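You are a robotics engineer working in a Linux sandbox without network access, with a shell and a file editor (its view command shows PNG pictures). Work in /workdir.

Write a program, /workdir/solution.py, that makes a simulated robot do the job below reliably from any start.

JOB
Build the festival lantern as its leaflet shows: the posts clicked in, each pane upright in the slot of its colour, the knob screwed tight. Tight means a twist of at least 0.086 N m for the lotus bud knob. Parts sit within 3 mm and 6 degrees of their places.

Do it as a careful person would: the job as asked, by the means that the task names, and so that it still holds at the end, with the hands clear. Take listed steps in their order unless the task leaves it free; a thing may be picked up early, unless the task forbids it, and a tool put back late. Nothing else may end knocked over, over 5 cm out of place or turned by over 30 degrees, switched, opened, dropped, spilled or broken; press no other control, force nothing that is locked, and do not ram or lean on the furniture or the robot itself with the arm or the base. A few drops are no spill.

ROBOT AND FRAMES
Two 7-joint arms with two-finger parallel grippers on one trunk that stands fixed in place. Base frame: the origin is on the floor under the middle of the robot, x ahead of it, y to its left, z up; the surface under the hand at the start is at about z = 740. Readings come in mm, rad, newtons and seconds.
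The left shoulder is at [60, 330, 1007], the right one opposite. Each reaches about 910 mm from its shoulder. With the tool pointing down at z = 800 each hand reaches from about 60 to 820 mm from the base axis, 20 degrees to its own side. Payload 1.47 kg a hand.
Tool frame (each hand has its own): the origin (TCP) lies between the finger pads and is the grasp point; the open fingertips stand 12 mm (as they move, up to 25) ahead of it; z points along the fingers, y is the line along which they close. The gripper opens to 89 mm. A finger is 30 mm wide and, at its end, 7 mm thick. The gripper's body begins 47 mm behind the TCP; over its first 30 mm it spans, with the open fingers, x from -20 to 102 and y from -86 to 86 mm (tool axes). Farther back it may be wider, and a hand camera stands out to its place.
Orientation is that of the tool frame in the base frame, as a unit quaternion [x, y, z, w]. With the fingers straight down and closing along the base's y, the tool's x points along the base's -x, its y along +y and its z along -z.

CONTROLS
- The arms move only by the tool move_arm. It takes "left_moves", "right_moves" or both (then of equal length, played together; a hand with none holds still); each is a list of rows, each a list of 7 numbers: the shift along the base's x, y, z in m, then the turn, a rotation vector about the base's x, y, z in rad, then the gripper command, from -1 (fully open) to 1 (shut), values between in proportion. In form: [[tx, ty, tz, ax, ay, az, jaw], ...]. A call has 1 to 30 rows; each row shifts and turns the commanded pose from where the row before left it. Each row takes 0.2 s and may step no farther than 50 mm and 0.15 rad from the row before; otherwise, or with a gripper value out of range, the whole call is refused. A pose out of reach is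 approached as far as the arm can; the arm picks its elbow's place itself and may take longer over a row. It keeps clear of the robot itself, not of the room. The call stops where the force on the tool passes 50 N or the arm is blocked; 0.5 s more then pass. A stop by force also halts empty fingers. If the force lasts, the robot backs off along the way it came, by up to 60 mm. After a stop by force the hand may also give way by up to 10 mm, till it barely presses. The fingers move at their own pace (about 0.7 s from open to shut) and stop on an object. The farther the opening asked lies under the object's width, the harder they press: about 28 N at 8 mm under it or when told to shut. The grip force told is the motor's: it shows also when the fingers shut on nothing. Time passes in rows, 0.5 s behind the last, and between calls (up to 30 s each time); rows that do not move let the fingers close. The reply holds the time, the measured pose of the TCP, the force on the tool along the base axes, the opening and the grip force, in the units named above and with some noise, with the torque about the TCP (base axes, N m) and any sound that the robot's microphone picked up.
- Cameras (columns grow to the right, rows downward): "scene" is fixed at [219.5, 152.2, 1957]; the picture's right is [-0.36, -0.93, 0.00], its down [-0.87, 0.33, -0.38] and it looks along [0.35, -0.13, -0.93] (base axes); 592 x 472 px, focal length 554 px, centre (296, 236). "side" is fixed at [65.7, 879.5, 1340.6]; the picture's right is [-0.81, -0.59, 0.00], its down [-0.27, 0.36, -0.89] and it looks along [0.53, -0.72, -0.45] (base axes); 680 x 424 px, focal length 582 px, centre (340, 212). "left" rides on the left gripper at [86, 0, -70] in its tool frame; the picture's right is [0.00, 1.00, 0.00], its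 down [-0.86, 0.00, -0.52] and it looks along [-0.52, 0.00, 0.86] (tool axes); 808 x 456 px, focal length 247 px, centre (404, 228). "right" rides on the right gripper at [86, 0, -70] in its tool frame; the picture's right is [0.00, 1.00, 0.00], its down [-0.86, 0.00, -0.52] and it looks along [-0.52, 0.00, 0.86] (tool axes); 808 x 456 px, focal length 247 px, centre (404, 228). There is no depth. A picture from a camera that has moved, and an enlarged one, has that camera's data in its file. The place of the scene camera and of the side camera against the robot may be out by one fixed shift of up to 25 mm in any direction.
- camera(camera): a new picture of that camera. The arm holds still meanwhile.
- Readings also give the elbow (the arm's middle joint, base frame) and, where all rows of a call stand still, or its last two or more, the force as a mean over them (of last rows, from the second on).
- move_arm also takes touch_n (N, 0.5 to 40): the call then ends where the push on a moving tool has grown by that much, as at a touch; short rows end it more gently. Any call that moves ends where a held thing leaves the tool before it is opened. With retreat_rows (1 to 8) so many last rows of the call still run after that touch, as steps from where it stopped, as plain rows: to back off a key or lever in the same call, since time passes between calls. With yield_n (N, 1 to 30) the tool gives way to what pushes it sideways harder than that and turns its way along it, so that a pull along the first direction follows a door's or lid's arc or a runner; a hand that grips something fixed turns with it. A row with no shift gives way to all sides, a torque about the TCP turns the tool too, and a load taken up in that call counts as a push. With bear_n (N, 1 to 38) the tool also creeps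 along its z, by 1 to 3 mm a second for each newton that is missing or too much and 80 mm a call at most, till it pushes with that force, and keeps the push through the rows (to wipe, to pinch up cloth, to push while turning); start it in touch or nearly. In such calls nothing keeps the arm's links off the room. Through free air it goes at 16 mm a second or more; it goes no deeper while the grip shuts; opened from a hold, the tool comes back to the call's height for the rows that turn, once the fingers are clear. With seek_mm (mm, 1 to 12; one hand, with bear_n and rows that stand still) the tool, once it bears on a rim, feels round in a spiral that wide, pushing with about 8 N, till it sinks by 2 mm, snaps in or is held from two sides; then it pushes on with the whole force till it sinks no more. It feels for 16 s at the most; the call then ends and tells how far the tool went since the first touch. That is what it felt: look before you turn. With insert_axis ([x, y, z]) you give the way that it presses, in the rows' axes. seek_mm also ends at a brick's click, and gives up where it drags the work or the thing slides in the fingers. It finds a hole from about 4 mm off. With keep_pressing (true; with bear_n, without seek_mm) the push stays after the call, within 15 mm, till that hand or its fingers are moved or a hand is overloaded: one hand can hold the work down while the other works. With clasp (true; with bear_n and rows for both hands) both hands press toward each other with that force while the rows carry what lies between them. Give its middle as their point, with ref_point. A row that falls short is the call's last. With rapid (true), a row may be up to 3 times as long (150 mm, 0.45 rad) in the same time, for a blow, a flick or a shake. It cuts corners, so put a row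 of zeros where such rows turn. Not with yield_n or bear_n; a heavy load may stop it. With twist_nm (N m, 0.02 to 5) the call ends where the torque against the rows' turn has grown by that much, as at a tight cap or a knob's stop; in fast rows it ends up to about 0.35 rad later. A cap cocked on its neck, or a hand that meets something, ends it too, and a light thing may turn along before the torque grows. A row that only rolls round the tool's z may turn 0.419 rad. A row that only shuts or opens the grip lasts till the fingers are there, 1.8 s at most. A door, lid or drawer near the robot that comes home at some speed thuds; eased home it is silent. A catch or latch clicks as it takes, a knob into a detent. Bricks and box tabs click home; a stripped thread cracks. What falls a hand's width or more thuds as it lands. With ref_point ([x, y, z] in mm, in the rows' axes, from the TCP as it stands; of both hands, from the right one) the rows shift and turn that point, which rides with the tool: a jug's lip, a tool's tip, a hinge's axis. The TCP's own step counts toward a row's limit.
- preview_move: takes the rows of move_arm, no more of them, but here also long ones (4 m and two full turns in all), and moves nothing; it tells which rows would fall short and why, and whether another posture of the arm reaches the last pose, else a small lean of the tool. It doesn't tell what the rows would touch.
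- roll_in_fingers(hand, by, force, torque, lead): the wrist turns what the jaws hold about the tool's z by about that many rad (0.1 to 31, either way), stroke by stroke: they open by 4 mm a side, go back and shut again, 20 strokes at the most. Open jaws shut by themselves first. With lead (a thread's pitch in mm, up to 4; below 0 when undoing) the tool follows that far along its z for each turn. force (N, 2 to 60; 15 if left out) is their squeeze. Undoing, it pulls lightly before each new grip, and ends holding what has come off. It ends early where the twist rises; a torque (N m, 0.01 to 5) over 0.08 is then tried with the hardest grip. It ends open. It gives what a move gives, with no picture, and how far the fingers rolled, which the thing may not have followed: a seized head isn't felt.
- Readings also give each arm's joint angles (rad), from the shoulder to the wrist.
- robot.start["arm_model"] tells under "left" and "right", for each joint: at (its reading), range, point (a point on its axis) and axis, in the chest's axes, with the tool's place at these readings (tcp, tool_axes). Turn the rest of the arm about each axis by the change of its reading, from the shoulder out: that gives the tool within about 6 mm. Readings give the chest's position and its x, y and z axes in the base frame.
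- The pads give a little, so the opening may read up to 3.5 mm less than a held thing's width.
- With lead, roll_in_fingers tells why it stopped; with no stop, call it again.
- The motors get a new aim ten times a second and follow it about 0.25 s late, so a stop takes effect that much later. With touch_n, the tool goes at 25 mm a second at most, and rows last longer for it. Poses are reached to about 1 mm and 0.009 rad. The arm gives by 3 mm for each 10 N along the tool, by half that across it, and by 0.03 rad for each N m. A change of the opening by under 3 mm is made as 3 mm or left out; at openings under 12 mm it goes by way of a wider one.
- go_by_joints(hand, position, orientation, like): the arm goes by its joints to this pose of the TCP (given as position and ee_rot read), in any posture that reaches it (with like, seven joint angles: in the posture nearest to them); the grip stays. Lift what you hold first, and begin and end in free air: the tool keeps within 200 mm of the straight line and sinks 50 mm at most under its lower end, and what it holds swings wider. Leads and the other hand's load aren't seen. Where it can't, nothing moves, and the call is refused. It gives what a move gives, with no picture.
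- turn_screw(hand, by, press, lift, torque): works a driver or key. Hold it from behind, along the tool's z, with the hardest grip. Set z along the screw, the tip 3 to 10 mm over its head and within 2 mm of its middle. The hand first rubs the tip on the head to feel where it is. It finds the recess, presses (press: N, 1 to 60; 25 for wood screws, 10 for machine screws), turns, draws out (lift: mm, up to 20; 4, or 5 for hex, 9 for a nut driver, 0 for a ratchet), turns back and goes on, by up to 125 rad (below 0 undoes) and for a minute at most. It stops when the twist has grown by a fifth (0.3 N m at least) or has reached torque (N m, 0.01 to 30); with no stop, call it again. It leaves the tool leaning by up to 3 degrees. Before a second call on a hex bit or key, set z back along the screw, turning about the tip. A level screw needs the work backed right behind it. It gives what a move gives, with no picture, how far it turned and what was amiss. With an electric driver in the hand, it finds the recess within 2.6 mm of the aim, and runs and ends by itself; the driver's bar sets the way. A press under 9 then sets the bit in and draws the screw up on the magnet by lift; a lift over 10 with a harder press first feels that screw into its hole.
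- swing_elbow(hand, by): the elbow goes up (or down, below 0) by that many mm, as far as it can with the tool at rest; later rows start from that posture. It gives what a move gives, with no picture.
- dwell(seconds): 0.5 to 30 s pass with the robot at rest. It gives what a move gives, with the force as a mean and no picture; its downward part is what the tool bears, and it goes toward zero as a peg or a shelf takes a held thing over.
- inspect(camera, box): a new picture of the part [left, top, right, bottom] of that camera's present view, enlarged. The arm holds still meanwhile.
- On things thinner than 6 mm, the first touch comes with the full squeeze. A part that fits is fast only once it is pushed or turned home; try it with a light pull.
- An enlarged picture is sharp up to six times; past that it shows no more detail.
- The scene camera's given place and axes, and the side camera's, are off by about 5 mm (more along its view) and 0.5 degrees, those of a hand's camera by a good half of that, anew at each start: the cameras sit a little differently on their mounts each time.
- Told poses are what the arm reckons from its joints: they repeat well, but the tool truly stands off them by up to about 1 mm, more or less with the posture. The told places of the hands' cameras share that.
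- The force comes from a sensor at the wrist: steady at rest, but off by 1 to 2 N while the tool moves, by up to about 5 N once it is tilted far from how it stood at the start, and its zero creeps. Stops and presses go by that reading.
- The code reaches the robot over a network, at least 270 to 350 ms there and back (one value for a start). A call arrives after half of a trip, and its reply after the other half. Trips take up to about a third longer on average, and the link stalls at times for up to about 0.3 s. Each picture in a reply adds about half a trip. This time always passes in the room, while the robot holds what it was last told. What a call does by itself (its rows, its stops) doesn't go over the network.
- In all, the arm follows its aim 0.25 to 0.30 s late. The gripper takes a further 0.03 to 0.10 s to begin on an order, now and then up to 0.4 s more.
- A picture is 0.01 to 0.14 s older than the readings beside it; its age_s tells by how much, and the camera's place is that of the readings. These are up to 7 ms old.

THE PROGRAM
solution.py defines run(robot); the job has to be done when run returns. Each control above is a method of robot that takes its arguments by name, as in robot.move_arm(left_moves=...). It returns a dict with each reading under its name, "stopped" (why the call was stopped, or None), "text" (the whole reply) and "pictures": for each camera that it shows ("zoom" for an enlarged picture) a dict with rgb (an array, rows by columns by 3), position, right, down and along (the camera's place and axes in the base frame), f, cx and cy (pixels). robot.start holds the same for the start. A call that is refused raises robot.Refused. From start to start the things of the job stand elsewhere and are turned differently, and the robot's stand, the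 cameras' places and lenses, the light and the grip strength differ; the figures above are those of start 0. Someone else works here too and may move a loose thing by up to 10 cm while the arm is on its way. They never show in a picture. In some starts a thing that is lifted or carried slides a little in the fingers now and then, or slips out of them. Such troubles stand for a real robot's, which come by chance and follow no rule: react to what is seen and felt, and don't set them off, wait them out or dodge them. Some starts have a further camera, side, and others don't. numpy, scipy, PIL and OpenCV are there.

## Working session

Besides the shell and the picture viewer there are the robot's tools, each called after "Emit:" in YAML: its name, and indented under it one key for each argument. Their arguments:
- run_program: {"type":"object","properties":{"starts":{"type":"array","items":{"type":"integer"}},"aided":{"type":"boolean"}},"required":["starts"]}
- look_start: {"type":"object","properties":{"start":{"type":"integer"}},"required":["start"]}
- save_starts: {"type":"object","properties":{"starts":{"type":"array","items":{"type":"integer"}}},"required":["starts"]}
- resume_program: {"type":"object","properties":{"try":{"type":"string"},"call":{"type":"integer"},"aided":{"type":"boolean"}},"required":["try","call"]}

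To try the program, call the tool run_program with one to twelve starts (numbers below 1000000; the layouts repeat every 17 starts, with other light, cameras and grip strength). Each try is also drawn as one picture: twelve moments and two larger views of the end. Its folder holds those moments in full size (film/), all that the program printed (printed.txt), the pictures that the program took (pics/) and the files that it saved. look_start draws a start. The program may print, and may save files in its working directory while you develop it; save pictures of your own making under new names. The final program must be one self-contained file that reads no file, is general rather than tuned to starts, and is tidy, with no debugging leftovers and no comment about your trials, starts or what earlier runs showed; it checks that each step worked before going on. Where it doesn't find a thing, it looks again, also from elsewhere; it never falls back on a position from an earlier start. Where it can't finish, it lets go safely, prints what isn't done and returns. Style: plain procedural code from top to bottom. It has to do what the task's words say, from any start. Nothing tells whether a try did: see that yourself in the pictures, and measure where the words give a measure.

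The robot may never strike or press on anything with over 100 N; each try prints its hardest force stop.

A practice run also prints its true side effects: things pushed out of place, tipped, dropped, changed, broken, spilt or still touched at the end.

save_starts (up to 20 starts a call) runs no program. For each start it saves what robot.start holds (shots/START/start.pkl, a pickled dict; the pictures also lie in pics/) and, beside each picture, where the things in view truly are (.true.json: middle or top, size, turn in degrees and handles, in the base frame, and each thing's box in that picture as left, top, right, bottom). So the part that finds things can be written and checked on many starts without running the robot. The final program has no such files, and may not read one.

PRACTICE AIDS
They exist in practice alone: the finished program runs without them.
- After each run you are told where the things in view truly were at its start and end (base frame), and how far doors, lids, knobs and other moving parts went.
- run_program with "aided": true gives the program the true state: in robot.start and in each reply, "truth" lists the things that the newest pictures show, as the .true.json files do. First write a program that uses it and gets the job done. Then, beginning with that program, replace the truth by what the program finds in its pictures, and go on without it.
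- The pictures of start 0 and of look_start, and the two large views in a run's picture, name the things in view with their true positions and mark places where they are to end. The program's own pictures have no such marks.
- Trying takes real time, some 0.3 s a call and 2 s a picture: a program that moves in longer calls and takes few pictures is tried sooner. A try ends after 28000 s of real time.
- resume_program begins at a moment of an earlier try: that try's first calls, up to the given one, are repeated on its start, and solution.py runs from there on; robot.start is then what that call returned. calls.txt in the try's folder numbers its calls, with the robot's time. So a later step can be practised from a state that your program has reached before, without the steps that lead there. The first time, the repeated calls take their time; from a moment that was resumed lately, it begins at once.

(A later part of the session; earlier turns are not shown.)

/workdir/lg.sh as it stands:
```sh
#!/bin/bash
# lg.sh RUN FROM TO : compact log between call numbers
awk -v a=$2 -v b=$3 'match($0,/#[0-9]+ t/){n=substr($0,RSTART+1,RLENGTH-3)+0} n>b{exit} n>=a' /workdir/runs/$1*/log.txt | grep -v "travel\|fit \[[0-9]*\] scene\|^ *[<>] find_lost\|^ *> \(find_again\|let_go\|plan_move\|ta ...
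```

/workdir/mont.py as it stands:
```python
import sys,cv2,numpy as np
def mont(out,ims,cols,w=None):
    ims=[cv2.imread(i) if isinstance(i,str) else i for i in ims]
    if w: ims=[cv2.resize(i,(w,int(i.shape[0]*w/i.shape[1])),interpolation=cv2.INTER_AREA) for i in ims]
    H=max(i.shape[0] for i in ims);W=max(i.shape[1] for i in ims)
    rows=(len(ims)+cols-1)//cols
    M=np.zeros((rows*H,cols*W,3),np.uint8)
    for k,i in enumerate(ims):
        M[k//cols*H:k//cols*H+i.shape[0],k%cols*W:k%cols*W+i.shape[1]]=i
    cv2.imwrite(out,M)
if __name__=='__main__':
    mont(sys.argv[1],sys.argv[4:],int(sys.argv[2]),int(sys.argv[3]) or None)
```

```bash
cd /workdir && W=140 ./lg.sh 023_start7 795 845 | sed 's/ T \[[^]]*\]//' | grep -v "^END\|^mount" | head -90
```

```text
#797 t1455 r23 [419.5 -700.1 1039.3] F [0.7 -0.8 -0.1] w 50.8 0.2 
#798 t1460 l17 [523.7 299.8 833.7] F [0.3 0.8 -0.6] w 41.6 0.1 
fit [394] left knob [524.4 300.6 739.7] yaw 56.5 z [0. 0.] moved [0.1 0.5 -0.3] 0.0deg ev 0.82 0.71 147
< look_at True 
#800 t1461 l1 [524.6 300.2 828.3] F [0.5 0.8 -0.5] w 41.6 0.0 
#801 t1464 l2 T5 [523.6 300.7 768.8] F [0.3 1. -0.5] w 41.6 0.0 
#802 t1466 l1 T5 [523.8 300.6 768.8] F [0.5 0.7 -0.6] w 41.6 0.0 
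#803 t1468 l1 [523.9 300.3 768.7] F [0.3 0.7 -0.4] w 26.0 25.1 
< grasp True 
#804 t1469 l1 T6 [524.1 300.6 780.7] F [0.5 0.9 -0.5] w 26.0 25.5 
< take True 
> put knob @roof 4.91
#805 t1475 l20 [520.8 5.4 991.1] F [0.4 0.8 -0.6] w 26.0 25.3 
> watch right knob @roof
#806 t1480 r23 [579.2 -215.9 929.5] F [0.8 -0.6 -0.2] w 88.8 0.3 
< watch True 
fit [395, 396, 397] left knob [520. 5.5 961.1] yaw 34.9 z [0.4 -0.5] moved [-1.3 0.2 -1. ] 0.6deg ev 0.91 0.59 394
fit [395, 396, 397] left base [519.7 5.6 739.2] yaw -20.7 z [0.1 -0. ] moved [-0.5 -0.3 -0.8] 0.2deg ev 0.00 0.00 0
fit [398, 399, 400] left knob [520.4 5.2 962.3] yaw 35.3 z [0.1 -0.8] moved [2.1 -1.7 0.6] 0.8deg ev 0.78 0.57 388
fit [398, 399, 400] left base [519.6 5.5 739.4] yaw -20.7 z [0.2 -0. ] moved [-0.1 -0.1 0.2] 0.1deg ev 0.00 0.00 0
< look_at_joint True 
> insert knob @roof 6.22
#810 t1484 l1 T5 [520.8 5.5 982.8] F [0.5 0.9 -0.5] w 26.0 25.7 
fit [401, 402] left knob [519.9 5.3 952.4] yaw 35.7 z [0.4 -0.2] moved [-0.2 0.1 -0.4] 0.4deg ev 0.95 0.58 309
fit [401, 402] left base [520.2 5.1 740.2] yaw -20.7 z [-0. 0.1] moved [0.5 -0.5 0.2] 0.1deg ev 0.00 0.00 0
< look_at_joint True 
> enter knob @roof 6.22 [0. 0. 0.] [0.3 0.7 -0.4]
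#813 t1486 l1 [520.8 5.4 980.1] F [0.5 0.9 -0.4] w 26.0 25.3 
#814 t1488 l1 [521. 5.4 980.3] F [0.7 1. -0.5] w 26.0 25.3 
#815 t1489 l1 [521. 5.7 978.5] F [0.2 0.9 -0.6] w 26.0 25.8 
#816 t1490 l1 [521.3 5.7 977.4] F [0.2 0.9 -0.3] w 26.0 25.4 
#817 t1491 l1 [520.7 5.6 975.9] F [0.3 0.8 -0.4] w 26.0 25.2 
#818 t1492 l1 [521.4 5.6 974.6] F [0.3 0.9 -0.2] w 26.0 25.4 
< enter True 
> lower knob @roof
#819 t1493 l8 T3 [521.5 5.4 974.6] F [0.3 1. -0.1] w 26.0 25.2 STOP3 the force on the tool changed 
< lower True 
< insert True 
< put True (2s)
> screw knob @roof
#820 t1514 roll_in_fingers l0 {'by': 20, 'force': 15, 'torque': 0.13, 'lead': 1.0} [521.2 4.9 971.4] F [0.4 1. -0.4] w 0.0 21
#821 t1515 l1 [521.3 4.9 971.4] F [0.4 0.8 -0.4] w 41.2 0.2 
> knob_gap @roof
fit [403, 404] left base [520.4 4.9 740. ] yaw -20.5 z [0. 0.1] moved [0.2 -0.2 -0.2] 0.2deg ev 0.00 0.00 0
< knob_gap None 
< screw False 
> release knob @roof left
#824 t1518 l1 [521.3 4.9 971.4] F [0.4 0.7 -0.3] w 41.2 0.1 
#825 t1519 l2 [519.9 5.2 1036.2] F [0.5 0.8 -0.6] w 41.2 0.1 
> fit_seated knob @roof [view:left view:right]
fit [405, 406] left base [520.3 4.9 740.2] yaw -20.5 z [0. 0.1] moved [-0.1 0. 0.3] 0.0deg ev 0.00 0.00 0
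fit [405, 406] left knob [520.8 5.9 936. ] yaw 39.6 z [0.9 -1.5] moved [0. 0.8 -0.4] 1.6deg ev 0.35 0.14 273
< fit_seated False 
< release False 
> find_seated knob scene
> fit_seated knob @roof [view:scene]
< fit_seated False 
< find_seated False 
> find knob view:scene
< find False 
> find_seated knob side
> fit_seated knob @roof [view:side]
fit [410] side base [520.9 6.5 740.4] yaw -20.6 z [0.1 0.1] moved [0.6 1.9 0.1] 0.1deg ev 0.00 0.00 0
fit [410] side knob [520.7 4.8 936.6] yaw 39.6 z [0.6 -0.9] moved [-0. -0.2 -0.2] 1.0deg ev 0.34 0.09 177
< fit_seated False 
< find_seated False 
> find knob view:side
< find False 
#833 t1530 l23 [419.8 700.5 1041. ] F [0.4 0.8 -0.4] w 41.2 0.0 
#834 t1536 r23 [419.4 -700.4 1039.7] F [0.2 -0.9 -0.3] w 88.8 0.0 
> find_seated knob scene
> fit_seated knob @roof [view:scene]
< fit_seated False 
< find_seated False 
> find knob view:scene
< find False 
> find_seated knob side
> fit_seated knob @roof [view:side]
fit [412] side base [520.2 5.9 740.5] yaw -20.3 z [0.2 0.2] moved [0.1 1.2 0.2] 0.3deg ev 0.00 0.00 0
fit [412] side knob [520.7 5. 936.7] yaw 39.5 z [-2.2 -0.1] moved [-0. -0.2 -0.1] 2.5deg ev 0.39 0.09 179
< fit_seated False 
< find_seated False 
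> find knob view:side
< find False 
#839 t1545 l22 [480.1 119.3 1091.3] F [0.8 2.7 -0.9] w 41.2 0.1 
> find_seated knob left
> fit_seated knob @roof [view:left]
fit [413] left base [519.7 5. 740.5] yaw -20.6 z [0.1 0.1] moved [-0.5 -0.9 -0.1] 0.3deg ev 0.97 0.86 38
fit [413] left knob [521.1 6.6 937. ] yaw 39.6 z [0.9 -0.1] moved [0.1 0.2 0. ] 0.6deg ev 0.09 0.21 140
< fit_seated False 
```

View /workdir/runs/023_start7/film.png

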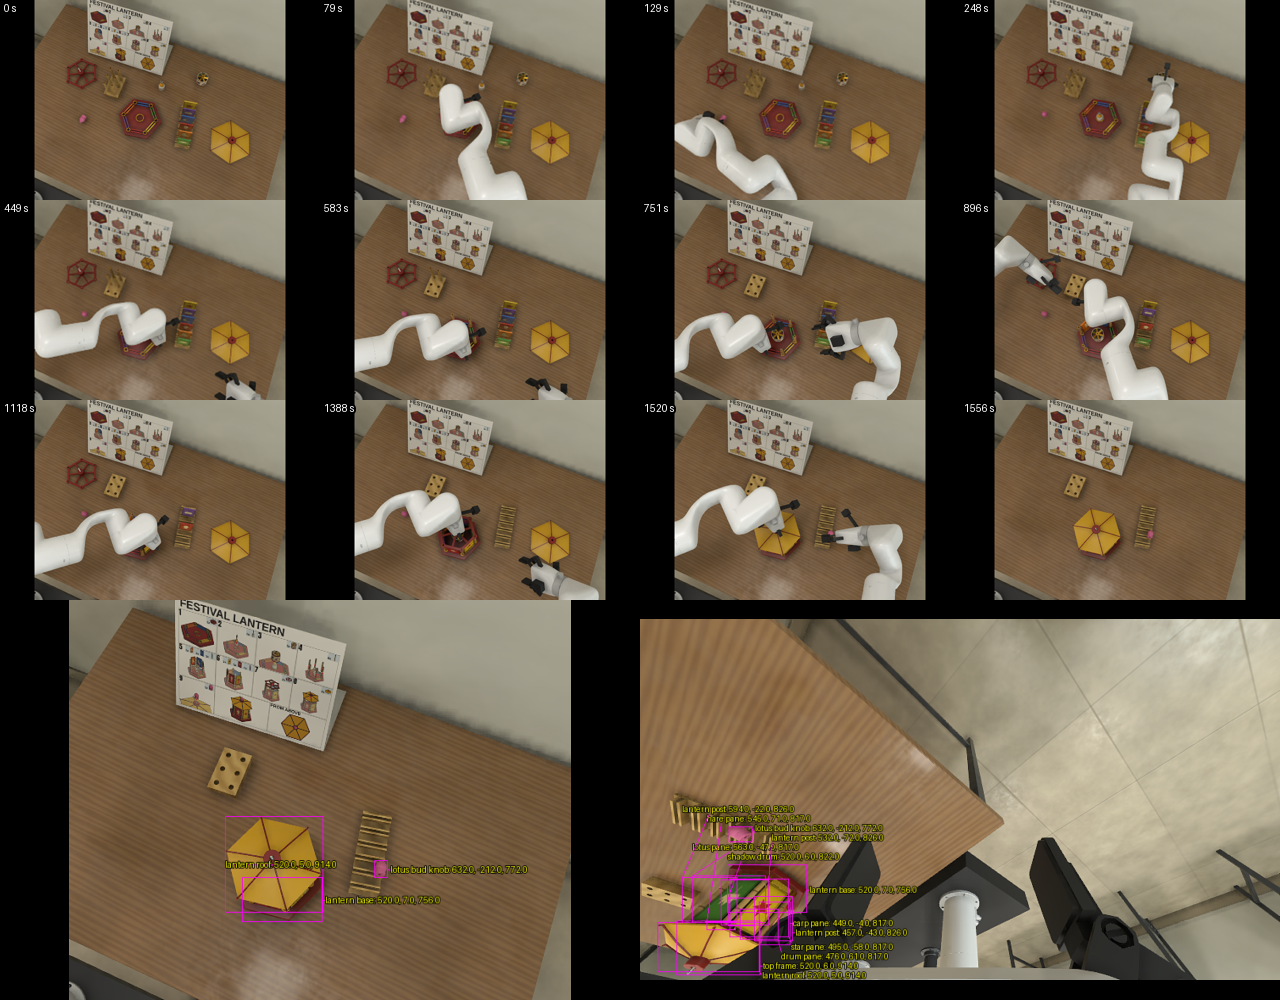

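```bash
cd /workdir && grep -h "^ *#820" runs/023_start7/log.txt | cut -c1-900; for s in 0 3 9 10 14; do echo "== $s"; sed -n '/> screw/,/< screw/p' runs/023_start$s/log.txt | grep "roll_in\|< knob_gap" | sed 's/ T \[[^]]*\]//; s/{.by.: \([-0-9]*\)[^}]*}/by\1/; s/roll_in_fingers//; s/  */ /g' | cut -c1-330; done; python3 mont.py v/a.png 3 520 runs/023_start7/f0{395,396,397,400,402,404}.jpg
```

```text
  #820 t1514 roll_in_fingers l0 {'by': 20, 'force': 15, 'torque': 0.13, 'lead': 1.0} [521.2   4.9 971.4] F [ 0.4  1.  -0.4] T [-140   60   20] w 0.0 21.4 the grip shut on nothing heard: thud | fingers rolled: 3.316 | strokes: 2 | stopped: the grip shut on nothing
== 0
 #775 t1415 r0 by20 [506. -18.9 972.6] F [-0.2 0.1 -0.7] w 38.2 0.0 fingers rolled: 18.326 | strokes: 7
 < knob_gap 1.50 
 #781 t1486 r0 by20 [505.7 -18.1 967.2] F [-0.4 -0.1 -0.9] w 38.2 0.0 fingers rolled: 18.326 | strokes: 7
 < knob_gap -1.00 
 #787 t1510 r0 by20 [507.1 -17.5 963.8] F [-0.4 0.1 -0.8] w 38.2 0.1 the twist at the wrist rose to the torque asked for fingers rolled: 1.1 | strokes: 3 | stopped: the twist at the wrist rose to the torque asked for
 < knob_gap 0.00 
== 3
 #999 t1951 r0 by20 [484.6 -46.6 974.9] F [ 1.3 0.2 -0.6] w 38.5 0.1 fingers rolled: 18.5 | strokes: 7
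 < knob_gap 0.00 
 #1006 t2026 r0 by20 [484.7 -47.3 965.1] F [ 1.4 0.4 -0.7] w 38.5 0.1 fingers rolled: 18.5 | strokes: 7
 < knob_gap -1.00 
 #1012 t2050 r0 by20 [484.7 -46.6 965.7] F [ 1.5 0.1 -0.5] w 38.5 0.0 the twist at the wrist rose to the torque asked for fingers rolled: 0.698 | strokes: 2 | stopped: the twist at the wrist rose to the torque asked for
 < knob_gap -1.00 
== 9
 #698 t1347 l0 by20 [501.6 -23.5 967.1] F [ 0.9 -0.4 -0.5] w 38.5 0.1 fingers rolled: 19.024 | strokes: 7
 < knob_gap 1.50 
 #705 t1417 l0 by20 [502.4 -23.5 963.2] F [ 0.9 0. -0.7] w 38.5 0.1 fingers rolled: 15.359 | strokes: 6
 < knob_gap -1.00 
 #712 t1456 l0 by20 [502.2 -22.8 961.5] F [ 0.3 0. -0.1] w 38.5 0.1 the twist at the wrist rose to the torque asked for fingers rolled: 3.229 | strokes: 4 | stopped: the twist at the wrist rose to the torque asked for
 < knob_gap -1.00 
== 10
 #807 t1492 l0 by20 [476.5 5.2 969.5] F [ 0.1 0. -0.3] w 38.9 0.0 fingers rolled: 18.85 | strokes: 7
 < knob_gap 1.00 
 #813 t1566 l0 by20 [475.5 4.7 968.9] F [-0.1 0. -0.7] w 38.3 0.1 fingers rolled: 18.326 | strokes: 7
 < knob_gap -1.00 
 #819 t1588 l0 by20 [476.1 3.5 963.8] F [-0.2 -0.3 -0.3] w 38.3 0.2 the twist at the wrist rose to the torque asked for fingers rolled: 0.698 | strokes: 2 | stopped: the twist at the wrist rose to the torque asked for
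 < knob_gap -1.00 
== 14
 #751 t1481 l0 by20 [516.3 -2. 970.5] F [0. 0.4 0.3] w 38.8 0.0 fingers rolled: 19.024 | strokes: 7
 < knob_gap 1.50 
 #758 t1549 l0 by20 [516. -2. 967.7] F [0.1 0.3 0. ] w 38.4 0.0 fingers rolled: 15.359 | strokes: 6
 < knob_gap -1.00 
 #765 t1589 l0 by20 [516.1 -2.7 967.2] F [-0.1 0.3 0. ] w 38.4 0.0 the twist at the wrist rose to the torque asked for fingers rolled: 3.264 | strokes: 4 | stopped: the twist at the wrist rose to the torque asked for
 < knob_gap -1.00 
```

View /workdir/v/a.png

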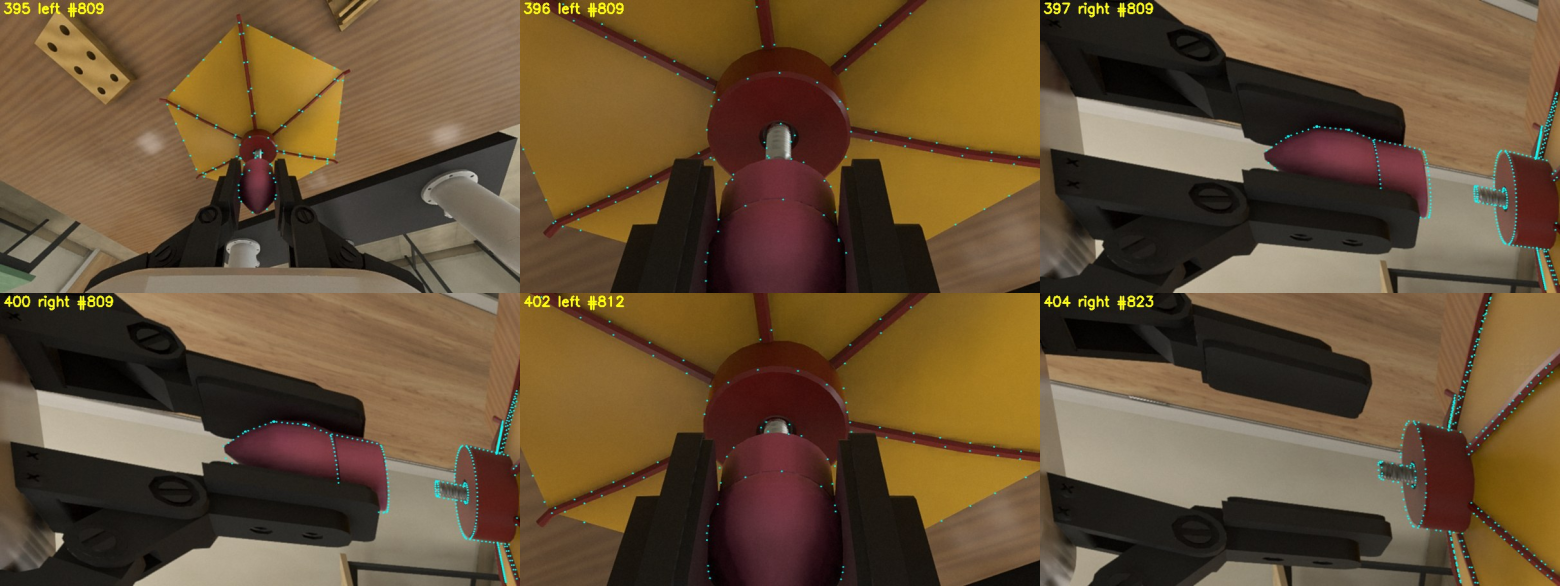

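```bash
cd /workdir && for s in 7 0 3 9 10 14; do echo "== $s"; sed -n '/> put knob @roof/,/> screw/p' runs/023_start$s/log.txt | grep "fit.*knob\|#" | grep -v " [lr][0-9][0-9]  " | sed 's/ T \[[^]]*\]//; s/  */ /g; s/stopped in row \([0-9]*\).*/STOP\1/' | cut -c1-130 | awk '/fit/{print} !/fit/{a[n++]=$0} END{for(i=n-2;i<n;i++) print a[i]}'; done
```

```text
== 7
 fit [395, 396, 397] left knob [520. 5.5 961.1] yaw 34.9 z [ 0.4 -0.5] moved [-1.3 0.2 -1. ] 0.6deg ev 0.91 0.59 394
 fit [398, 399, 400] left knob [520.4 5.2 962.3] yaw 35.3 z [ 0.1 -0.8] moved [ 2.1 -1.7 0.6] 0.8deg ev 0.78 0.57 388
 fit [401, 402] left knob [519.9 5.3 952.4] yaw 35.7 z [ 0.4 -0.2] moved [-0.2 0.1 -0.4] 0.4deg ev 0.95 0.58 309
 #818 t1492 l1 [521.4 5.6 974.6] F [ 0.3 0.9 -0.2] w 26.0 25.4 
 #819 t1493 l8 {'touch_n': 3} [521.5 5.4 974.6] F [ 0.3 1. -0.1] w 26.0 25.2 STOP3
== 0
 fit [373, 374, 375] right knob [507.4 -19.2 960.2] yaw 37.4 z [1.3 1. ] moved [-0.7 -0.5 0.1] 1.3deg ev 0.84 0.59 420
 fit [376, 377, 378] right knob [507.3 -19.3 960. ] yaw 37.4 z [1.1 1. ] moved [-0.2 -0.2 -0.2] 1.2deg ev 0.86 0.59 421
 fit [379, 380] right knob [508. -19. 952.6] yaw 38.0 z [0.2 0.5] moved [-0.2 -0.1 -0.5] 0.3deg ev 0.88 0.61 332
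 #773 t1352 r1 [508.3 -18.6 971.9] F [-0.1 -0.2 -0.2] w 26.1 22.0 
 #774 t1354 r8 {'touch_n': 3} [508.2 -18.4 970. ] F [-0.4 -0.3 0. ] w 26.1 21.7 STOP4
== 3
 fit [549, 550, 551] right knob [484.1 -47.8 958.9] yaw -34.6 z [1.7 2.1] moved [-1.3 -1.2 -1.2] 2.5deg ev 0.90 0.61 470
 fit [552, 553, 554] right knob [483.9 -48. 958.6] yaw -34.6 z [1.9 2.3] moved [-0.2 -0.3 0.1] 2.7deg ev 0.92 0.61 473
 fit [555, 556] right knob [485. -46.7 951.5] yaw -34.6 z [0.5 0.7] moved [-0.3 -0.2 -0.3] 0.2deg ev 0.93 0.63 353
 #997 t1884 r1 [485.7 -45.3 974. ] F [ 0.9 -1.6 3.3] w 26.4 27.1 
 #998 t1886 r8 {'touch_n': 3} [485.4 -45.6 972.8] F [ 1.6 -0.3 -1.8] w 26.4 27.0 STOP3
== 9
 fit [345, 346, 347] left knob [499.3 -25.2 961.3] yaw 45.4 z [-0.5 0.2] moved [-1. 0.2 -0.3] 0.2deg ev 0.82 0.61 400
 fit [348, 349, 350] left knob [499.5 -25.5 961. ] yaw 45.5 z [-4.1 3.4] moved [-0.5 -0.3 -0. ] 2.7deg ev 0.72 0.62 412
 fit [351, 352] left knob [501.3 -25.9 953.1] yaw 46.0 z [0.4 0.2] moved [-0.2 0.1 -0.4] 0.3deg ev 0.85 0.60 324
 #696 t1281 l1 [501.7 -25.3 972.6] F [ 0.3 1.3 -2. ] w 26.0 26.7 
 #697 t1282 l8 {'touch_n': 3} [501.7 -25. 970.5] F [ 0.1 0.5 -0.3] w 26.0 27.0 STOP4
== 10
 fit [427, 428, 429] left knob [476.5 3.8 960.7] yaw -30.5 z [ 1.4 -1.2] moved [-0.2 1.1 -0.7] 1.7deg ev 0.89 0.66 449
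 fit [430, 431, 432] left knob [476.8 3.3 960.4] yaw -31.2 z [-3.8 4.6] moved [ 2.3 -1.5 0.8] 1.7deg ev 0.76 0.65 440
 fit [433, 434] left knob [477. 3.4 952.6] yaw -30.0 z [ 0.2 -0.1] moved [-0.3 0.3 -0.1] 0.3deg ev 0.94 0.68 315
 #805 t1426 l1 [477.3 3.1 972.3] F [-0.3 0. -0.1] w 26.7 27.4 
 #806 t1428 l8 {'touch_n': 3} [477.1 2.8 970.8] F [-0.2 -0.1 -0.2] w 26.7 27.0 STOP4
== 14
 fit [371, 372, 373] left knob [513.4 -2.2 960.4] yaw 20.5 z [-0.4 -0. ] moved [-1.7 1.4 -0.7] 0.5deg ev 0.90 0.62 423
 fit [374, 375, 376] left knob [513.4 -2.2 961.2] yaw 20.2 z [ 0.7 -0.3] moved [ 1.9 -0.8 0.4] 0.6deg ev 0.80 0.61 415
 fit [377, 378] left knob [514.2 -3.2 952. ] yaw 19.4 z [ 0.3 -0.1] moved [-0.2 0.1 -0.4] 0.3deg ev 0.94 0.61 342
 #749 t1417 l1 [516.6 -4.9 972.9] F [-0.4 0.4 0.3] w 26.4 21.7 
 #750 t1418 l8 {'touch_n': 3} [516.6 -4.6 970.5] F [-0.7 0.4 0.9] w 26.4 21.5 STOP3
```

```bash
cd /workdir; ls; wc -l src/*.py
```

```text
__pycache__
build.sh
data
dev
lg.sh
mk.sh
mont.py
pics
runs
shots
show.py
solution.py
src
start0
tr.py
v
   113 src/10_head.py
   236 src/20_shapes.py
   145 src/30_arm.py
   410 src/40_vision.py
   157 src/50_find.py
   240 src/55_survey.py
   228 src/60_move.py
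   218 src/70_plan.py
   390 src/80_handle.py
   130 src/90_job.py
  2267 total
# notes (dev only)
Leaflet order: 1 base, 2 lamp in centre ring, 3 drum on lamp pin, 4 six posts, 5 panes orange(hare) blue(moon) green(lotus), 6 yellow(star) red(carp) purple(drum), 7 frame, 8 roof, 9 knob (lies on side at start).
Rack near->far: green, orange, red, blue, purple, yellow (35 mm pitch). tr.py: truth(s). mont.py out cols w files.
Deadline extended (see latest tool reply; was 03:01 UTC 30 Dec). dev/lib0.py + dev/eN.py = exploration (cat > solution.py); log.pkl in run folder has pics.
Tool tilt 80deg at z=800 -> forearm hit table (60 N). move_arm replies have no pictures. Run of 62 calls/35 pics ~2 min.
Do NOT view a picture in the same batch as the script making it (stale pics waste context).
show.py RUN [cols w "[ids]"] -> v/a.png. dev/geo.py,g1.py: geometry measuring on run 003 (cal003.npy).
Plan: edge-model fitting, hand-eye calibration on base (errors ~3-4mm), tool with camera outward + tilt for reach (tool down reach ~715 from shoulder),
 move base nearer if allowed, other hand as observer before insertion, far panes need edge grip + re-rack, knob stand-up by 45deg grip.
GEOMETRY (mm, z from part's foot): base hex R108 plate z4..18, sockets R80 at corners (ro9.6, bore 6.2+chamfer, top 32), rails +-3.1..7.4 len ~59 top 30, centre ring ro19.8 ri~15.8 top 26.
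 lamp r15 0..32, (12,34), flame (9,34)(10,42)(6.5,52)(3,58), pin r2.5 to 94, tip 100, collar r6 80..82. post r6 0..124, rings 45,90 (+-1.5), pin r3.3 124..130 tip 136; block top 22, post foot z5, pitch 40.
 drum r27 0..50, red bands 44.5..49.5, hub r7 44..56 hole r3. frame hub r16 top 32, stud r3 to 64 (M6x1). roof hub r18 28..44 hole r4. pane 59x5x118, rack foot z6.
Run 004 (start 1): base is loose (5 N), lifted by centre ring (TCP z 783.5, w 39) and moved 115 mm: NO side effect. Lamp placed OK (foot z 758). 
 Deltas seem relative to last COMMANDED pose (track it); each move has ~0.6mm/0.2deg random error, joints have deadband. Arm gets stuck in bad postures (joint 6/7 limit) -> need own IK + go_by_joints.
 Drum at 887,-209 with tilt 45: 'arm is stretched'. Posts pressed with 30N seek: z mid 827 (foot 759), no click told yet.
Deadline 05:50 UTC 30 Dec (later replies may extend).
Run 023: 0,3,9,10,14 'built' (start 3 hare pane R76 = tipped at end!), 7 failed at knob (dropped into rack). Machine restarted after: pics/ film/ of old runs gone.
```

```bash
cd /workdir; cat src/10_head.py src/20_shapes.py
```

```text
"""Builds the festival lantern in the order of its leaflet.

Lengths are in mm and angles in rad. A pose is a pair (position, axes). Each thing is found by
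fitting its known shape to the pictures, and is looked at again before it is taken or joined.
"""
import itertools
import math

import cv2
import numpy as np
from scipy.optimize import least_squares, linear_sum_assignment
from scipy.spatial import ConvexHull, cKDTree
from scipy.spatial.transform import Rotation

HANDS = ("left", "right")
SIDE = {"left": 1.0, "right": -1.0}
TABLE = 740.0
OPEN = 89.0
DEG = math.pi / 180
UP = np.array([0.0, 0.0, 1.0])
LEVEL = np.eye(3)
ORIGIN = (np.zeros(3), LEVEL)
SITE = np.array([510.0, 0.0, TABLE])   # where both hands reach all round the lantern
TWIST = 0.13   # N m; safely over the 0.086 that counts as tight
PANE_ORDER = ("orange", "blue", "green", "yellow", "red", "purple")

STATE = {}    # the robot, its latest readings, its aims and the cameras' corrections
THINGS = {}   # every thing on the table by name


# ---------------------------------------------------------------- vectors and poses

def vec(*numbers):
    return np.array(numbers, float)


def norm(vector):
    return np.linalg.norm(vector, axis=-1)


def unit(vector):
    return vector / np.maximum(norm(vector), 1e-9)[..., None]


def wrap(angle, period=2 * math.pi):
    return (angle + period / 2) % period - period / 2


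def heading(vector):
    return math.atan2(vector[1], vector[0])


def turn(rotation_vector):
    return Rotation.from_rotvec(rotation_vector).as_matrix()


def turn_of(axes):
    return Rotation.from_matrix(axes).as_rotvec()


def spin(angle):
    """A turn about z."""
    c, s = math.cos(angle), math.sin(angle)
    return np.array([[c, -s, 0], [s, c, 0], [0, 0, 1]])


def align(start, end):
    """The smallest turn that takes one direction to another."""
    axis = np.cross(start, end)
    return turn(unit(axis) * math.atan2(norm(axis), start @ end))


def tool_axes(yaw, tilt=0.0):
    """A tool that points down and, by its tilt, toward the yaw; the camera is on that side."""
    c, s = math.cos(tilt), math.sin(tilt)
    return spin(yaw) @ np.array([[c, 0, s], [0, -1, 0], [s, 0, -c]])


def compose(outer, inner):
    return outer[0] + outer[1] @ inner[0], outer[1] @ inner[1]


def invert(pose):
    return -pose[0] @ pose[1], pose[1].T


def carry(pose, points):
    return points @ pose[1].T + pose[0]


def shifted(pose, shift):
    return pose[0] + shift, pose[1]


def pivoted(pose, rotation, point):
    return point + rotation @ (pose[0] - point), rotation @ pose[1]


def span(reach, step):
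    """Even steps from -reach to reach, with zero among them."""
    count = int(math.ceil(reach / step - 1e-6))
    return np.arange(-count, count + 1) * (reach / max(count, 1))


def grid(*ranges):
    return np.array(list(itertools.product(*ranges)), float)


def thinned(count, most):
    """Indices of at most so many items, spread evenly."""
    return np.linspace(0, count - 1, min(count, most)).round().astype(int)


# ---------------------------------------------------------------- the shapes of the things

# Each colour is a stretch of log(red / green), log(green / blue), from dull to strong.
COLOURS = {
    "lacquer": (0.55, 0.0, 1.1, 0.2), "silk": (0.22, 0.7, 0.33, 1.35),
    "bamboo": (0.17, 0.5, 0.33, 0.8), "gold": (0.22, 0.85, 0.45, 1.45),
    "flame": (0.3, 0.8, 0.55, 1.3), "pink": (0.5, -0.25, 0.85, -0.4),
    "white": (0.02, 0.04, 0.11, 0.2), "orange": (0.5, 0.7, 0.72, 0.95),
    "blue": (-0.3, -0.3, -0.5, -0.45), "green": (-0.35, 0.55, -0.65, 0.85),
    "yellow": (0.12, 0.9, 0.22, 1.35), "red": (0.85, 0.1, 1.25, 0.25),
    "purple": (0.3, -0.45, 0.5, -0.7), "wood": (0.22, 0.28, 0.3, 0.42),
    "paper": (0.11, 0.22, 0.15, 0.29),
}
COLOUR_NAMES = list(COLOURS) + ["dyed"]
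PLATE = 18.0        # the base's top face
POST_RING = 80.0    # the posts' distance from the middle
SLOT_RING = 69.3    # the slots' distance from the middle
SHAPES = {}


def new_shape(kind, fold):
    """A shape looks the same after a turn of 1 / fold about its z; with fold 0, after any."""
    SHAPES[kind] = {"fold": fold, "solids": [], "dots": [], "edges": [], "rods": []}
    return SHAPES[kind]


def ring_of(radius, z, count=6, at=(0, 0), first=0.0):
    angles = first + np.arange(count) * 2 * math.pi / count
    return np.c_[at[0] + radius * np.cos(angles), at[1] + radius * np.sin(angles), [z] * count]


def add_solid(shape, corners, colour):
    """A convex piece: its planes hide what is behind it, its dots are its coloured skin."""
    hull = ConvexHull(corners)
    shape["solids"].append(np.unique(hull.equations.round(4), axis=0))
    for (a, b, c), plane in zip(corners[hull.simplices], hull.equations):
        a, b, c = min((a, b, c), (b, c, a), (c, a, b), key=lambda t: norm(t[1] - t[2]))
        parts = [int(norm(side) / 2.5) + 1 for side in (b - a, c - b)]
        u, v = grid(*[(np.arange(n) + 0.5) / n for n in parts]).T
        points = a + np.outer(u, b - a) + np.outer(u * v, c - b)
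        shape["dots"].append(np.c_[points, np.tile([*plane[:3], COLOUR_NAMES.index(colour)],
                                                   (len(points), 1))])


def add_line(shape, start, end):
    count = int(norm(end - start) / 2) + 1
    points = start + np.outer((np.arange(count) + 0.5) / count, end - start)
    shape["edges"].append(np.c_[points, np.tile(unit(end - start), (count, 1))])


def add_ring(shape, radius, z, at=(0, 0)):
    count = int(radius * 3.5) + 10
    shape["edges"].append(np.c_[ring_of(radius, z, count, at),
                                ring_of(1, 0, count, first=math.pi / 2)])


def add_prism(shape, top, bottom, colour, sides=None):
    """A solid between two like polygons, with the edges of all its sides or of those named."""
    add_solid(shape, np.r_[top, bottom], colour)
    for k in range(len(top)) if sides is None else sides:
        add_line(shape, top[k - 1], top[k])
        add_line(shape, bottom[k - 1], bottom[k])
        if sides is None:
            add_line(shape, top[k], bottom[k])


def add_box(shape, xs, ys, zs, colour, angle=0.0, sides=None):
    """A box turned about z; its sides 1 and 3 run along x, 0 and 2 along y."""
    faces = [grid(xs, ys, [z])[[0, 2, 3, 1]] @ spin(angle).T for z in zs]
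    add_prism(shape, faces[1], faces[0], colour, sides)


def add_round(shape, profile, colour, at=(0, 0), rings=()):
    """A convex turned piece from its (radius, z) pairs; those named in rings show as edges."""
    add_solid(shape, np.vstack([ring_of(r, z, 10, at) for r, z in profile]), colour)
    slopes = [(r1 - r0) / (z1 - z0) for (r0, z0), (r1, z1) in zip(profile, profile[1:])]
    for (r0, z0), (r1, z1), slope in zip(profile, profile[1:], slopes):
        count = int((z1 - z0) / 1.5) + 1
        for t in (np.arange(count) + 0.5) / count:
            shape["rods"].append([*at, z0 + t * (z1 - z0), r0 + t * (r1 - r0), slope])
    for (radius, z), below, above in zip(profile[1:], slopes, slopes[1:]):
        for slope in np.linspace(below, above, int(radius * abs(above - below) * 2.5) + 2):
            shape["rods"].append([*at, z, radius, slope])
    for k in rings:
        add_ring(shape, *profile[k], at)


def draw_base():
    shape = new_shape("base", 6)
    add_prism(shape, ring_of(107.6, PLATE), ring_of(107.6, 4), "lacquer")
    add_round(shape, [(19.8, PLATE), (19.8, 25.6)], "gold", rings=[1])
    add_ring(shape, 16.2, 25.6)
    for k, corner in enumerate(ring_of(POST_RING, 0)):
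        add_round(shape, [(9.6, PLATE), (9.6, 31.6)], "gold", corner[:2], [1])
        add_ring(shape, 7.0, 31.6, corner[:2])
        for near, far in ((-7.4, -3.1), (3.1, 7.4)):
            add_box(shape, (SLOT_RING + near, SLOT_RING + far), (-29.5, 29.5), (PLATE, 29.8),
                    "dyed", (60 * k + 30) * DEG, [0, 2])


def draw_small_parts():
    shape = new_shape("lamp", 0)
    add_round(shape, [(15, 0), (15, 32), (12, 34)], "white", rings=[0, 1])
    add_round(shape, [(9, 34), (10, 42), (6.5, 52), (3, 58)], "flame", rings=[0])
    add_round(shape, [(2.5, 58), (2.5, 94), (0.6, 100)], "white")
    add_round(shape, [(6, 80), (6, 82)], "white", rings=[1])
    shape = new_shape("drum", 0)
    add_round(shape, [(27, 0), (27, 5.5)], "red", rings=[0, 1])
    add_round(shape, [(27, 5.5), (27, 44.5)], "paper", rings=[1])
    add_round(shape, [(27, 44.5), (27, 48.8)], "red")
    add_round(shape, [(27, 48.8), (27, 50)], "gold", rings=[1])
    add_round(shape, [(7, 50), (7, 56)], "gold", rings=[1])
    add_ring(shape, 3, 56)
    shape = new_shape("post", 0)
    add_round(shape, [(6, 0), (6, 124)], "bamboo", rings=[0, 1])
    add_round(shape, [(3.3, 124), (3.3, 130), (0.9, 136)], "gold", rings=[2])
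    for z in (43.5, 46.5, 88.5, 91.5):
        add_ring(shape, 6.1, z)
    add_box(new_shape("pane", 2), (-29.5, 29.5), (-2.5, 2.5), (0, 118), "dyed")
    shape = new_shape("knob", 0)
    add_round(shape, [(12, 0), (12, 13.5)], "pink", rings=[0, 1])
    add_round(shape, [(12, 13.5), (13.3, 19.3), (12.2, 27), (7.4, 34), (1.2, 40)], "pink")
    add_ring(shape, 3, 0)


def draw_top():
    shape = new_shape("frame", 6)
    add_round(shape, [(16, 0), (16, 32)], "lacquer", rings=[1])
    add_round(shape, [(3, 32), (3, 64)], "white", rings=[0, 1])
    for k, corner in enumerate(ring_of(POST_RING, 0)):
        add_round(shape, [(9.5, 0), (9.5, 6)], "lacquer", corner[:2], [1])
        add_ring(shape, 4.3, 6, corner[:2])
        add_box(shape, (64.3, 74.3), (-32, 32), (0, 6), "lacquer", (60 * k + 30) * DEG, [0, 2])
        add_box(shape, (16, 64.3), (-4, 4), (0, 6), "lacquer", (60 * k + 30) * DEG, [1, 3])
    shape = new_shape("roof", 6)
    eaves, crown = ring_of(104, 3), ring_of(18, 29)
    add_solid(shape, np.r_[eaves - 3 * UP, eaves, crown], "silk")
    add_round(shape, [(18, 28), (18, 44)], "lacquer", rings=[1])
    add_ring(shape, 4, 44)
    for k in range(6):
        add_line(shape, eaves[k - 1], eaves[k])
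        for aside in (-1.5, 1.5):
            shift = spin(60 * k * DEG) @ vec(0, aside, 1.5)
            add_line(shape, crown[k] + shift, eaves[k] + shift)


def draw_holders():
    add_box(new_shape("block", 2), (-58, 58), (-38, 38), (0, 22), "bamboo")
    shape = new_shape("rack", 2)
    add_box(shape, (-35, 35), (-105, 105), (0, 6), "bamboo")
    for y in grid(span(87.5, 17.5)[::2], (-5.6, 5.6)).sum(1):
        add_box(shape, (-35, 35), (y - 2.2, y + 2.2), (6, 22), "bamboo", sides=[1, 3])
    board = np.array([[0, -212, 4], [0, 212, 4], [159, 212, 256], [159, -212, 256]], float)
    add_prism(new_shape("leaflet", 1), board, board + vec(3, 0, -2), "white")


def draw_shapes():
    """Draws every shape and packs it into arrays."""
    draw_base()
    draw_small_parts()
    draw_top()
    draw_holders()
    for shape in SHAPES.values():
        most = max(len(planes) for planes in shape["solids"])
        solids = np.array([np.resize(planes, (most, 4)) for planes in shape["solids"]])
        dots = np.vstack(shape["dots"])
        cells = np.c_[dots[:, :3] / 3, dots[:, 3:6]].round()
        dots = dots[np.unique(cells, axis=0, return_index=True)[1]]
        for planes in solids:
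            dots = dots[((dots[:, :3] + dots[:, 3:6]) @ planes[:, :3].T + planes[:, 3]).max(1) > 0]
        spacing = max(3, np.ptp(dots[:, :3], axis=0).max() / 50)
        skin = dots[np.unique((dots[:, :3] / spacing).round(), axis=0, return_index=True)[1], :3]
        middle = (skin.min(0) + skin.max(0)) / 2
        shape.update(solids=solids, dots=np.random.default_rng(0).permutation(dots), skin=skin,
                     edges=np.vstack(shape["edges"]), rods=np.reshape(shape["rods"], (-1, 5)),
                     middle=middle, radius=norm(skin - middle).max() + 2)


# ---------------------------------------------------------------- the things

def add_thing(name, kind, pose=ORIGIN, host=None, colour=None):
    """A thing counts as lost till it is seen. Its host is the thing or hand that carries it."""
    THINGS[name] = {"name": name, "kind": kind, "shape": SHAPES[kind], "pose": pose,
                    "host": host, "colour": colour, "lost": True, "failures": [],
                    "station": None, "stations": []}
    return THINGS[name]


def riders(name):
    return [thing for thing in THINGS.values() if thing["host"] == name]


def family(thing):
    """The thing with all that it carries."""
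    return [thing] + [member for rider in riders(thing["name"]) for member in family(rider)]


def firm_family(thing):
    """The same without the panes that it carries, for they may tip at any time."""
    return [member for member in family(thing) if member is thing or member["kind"] != "pane"]


def root_of(thing):
    """The thing on the table that carries this one, or the thing itself."""
    return thing if thing["host"] not in THINGS else root_of(THINGS[thing["host"]])


def set_pose(thing, pose):
    change = compose(pose, invert(thing["pose"]))
    for member in family(thing):
        position, axes = compose(change, member["pose"])
        member["pose"] = position, Rotation.from_matrix(axes).as_matrix()


def known_things(without=()):
    names = [thing["name"] for thing in without]
    return [thing for thing in THINGS.values() if not thing["lost"] and thing["name"] not in names]


def of_kind(kind):
    return [thing for thing in THINGS.values() if thing["kind"] == kind]


def middle_of(thing):
    return carry(thing["pose"], thing["shape"]["middle"])


def skin_of(things):
    return np.vstack([carry(thing["pose"], thing["shape"]["skin"]) for thing in things]
                     + [np.zeros((0, 3))])


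def is_upright(pose):
    return pose[1][2, 2] > 0.9
```

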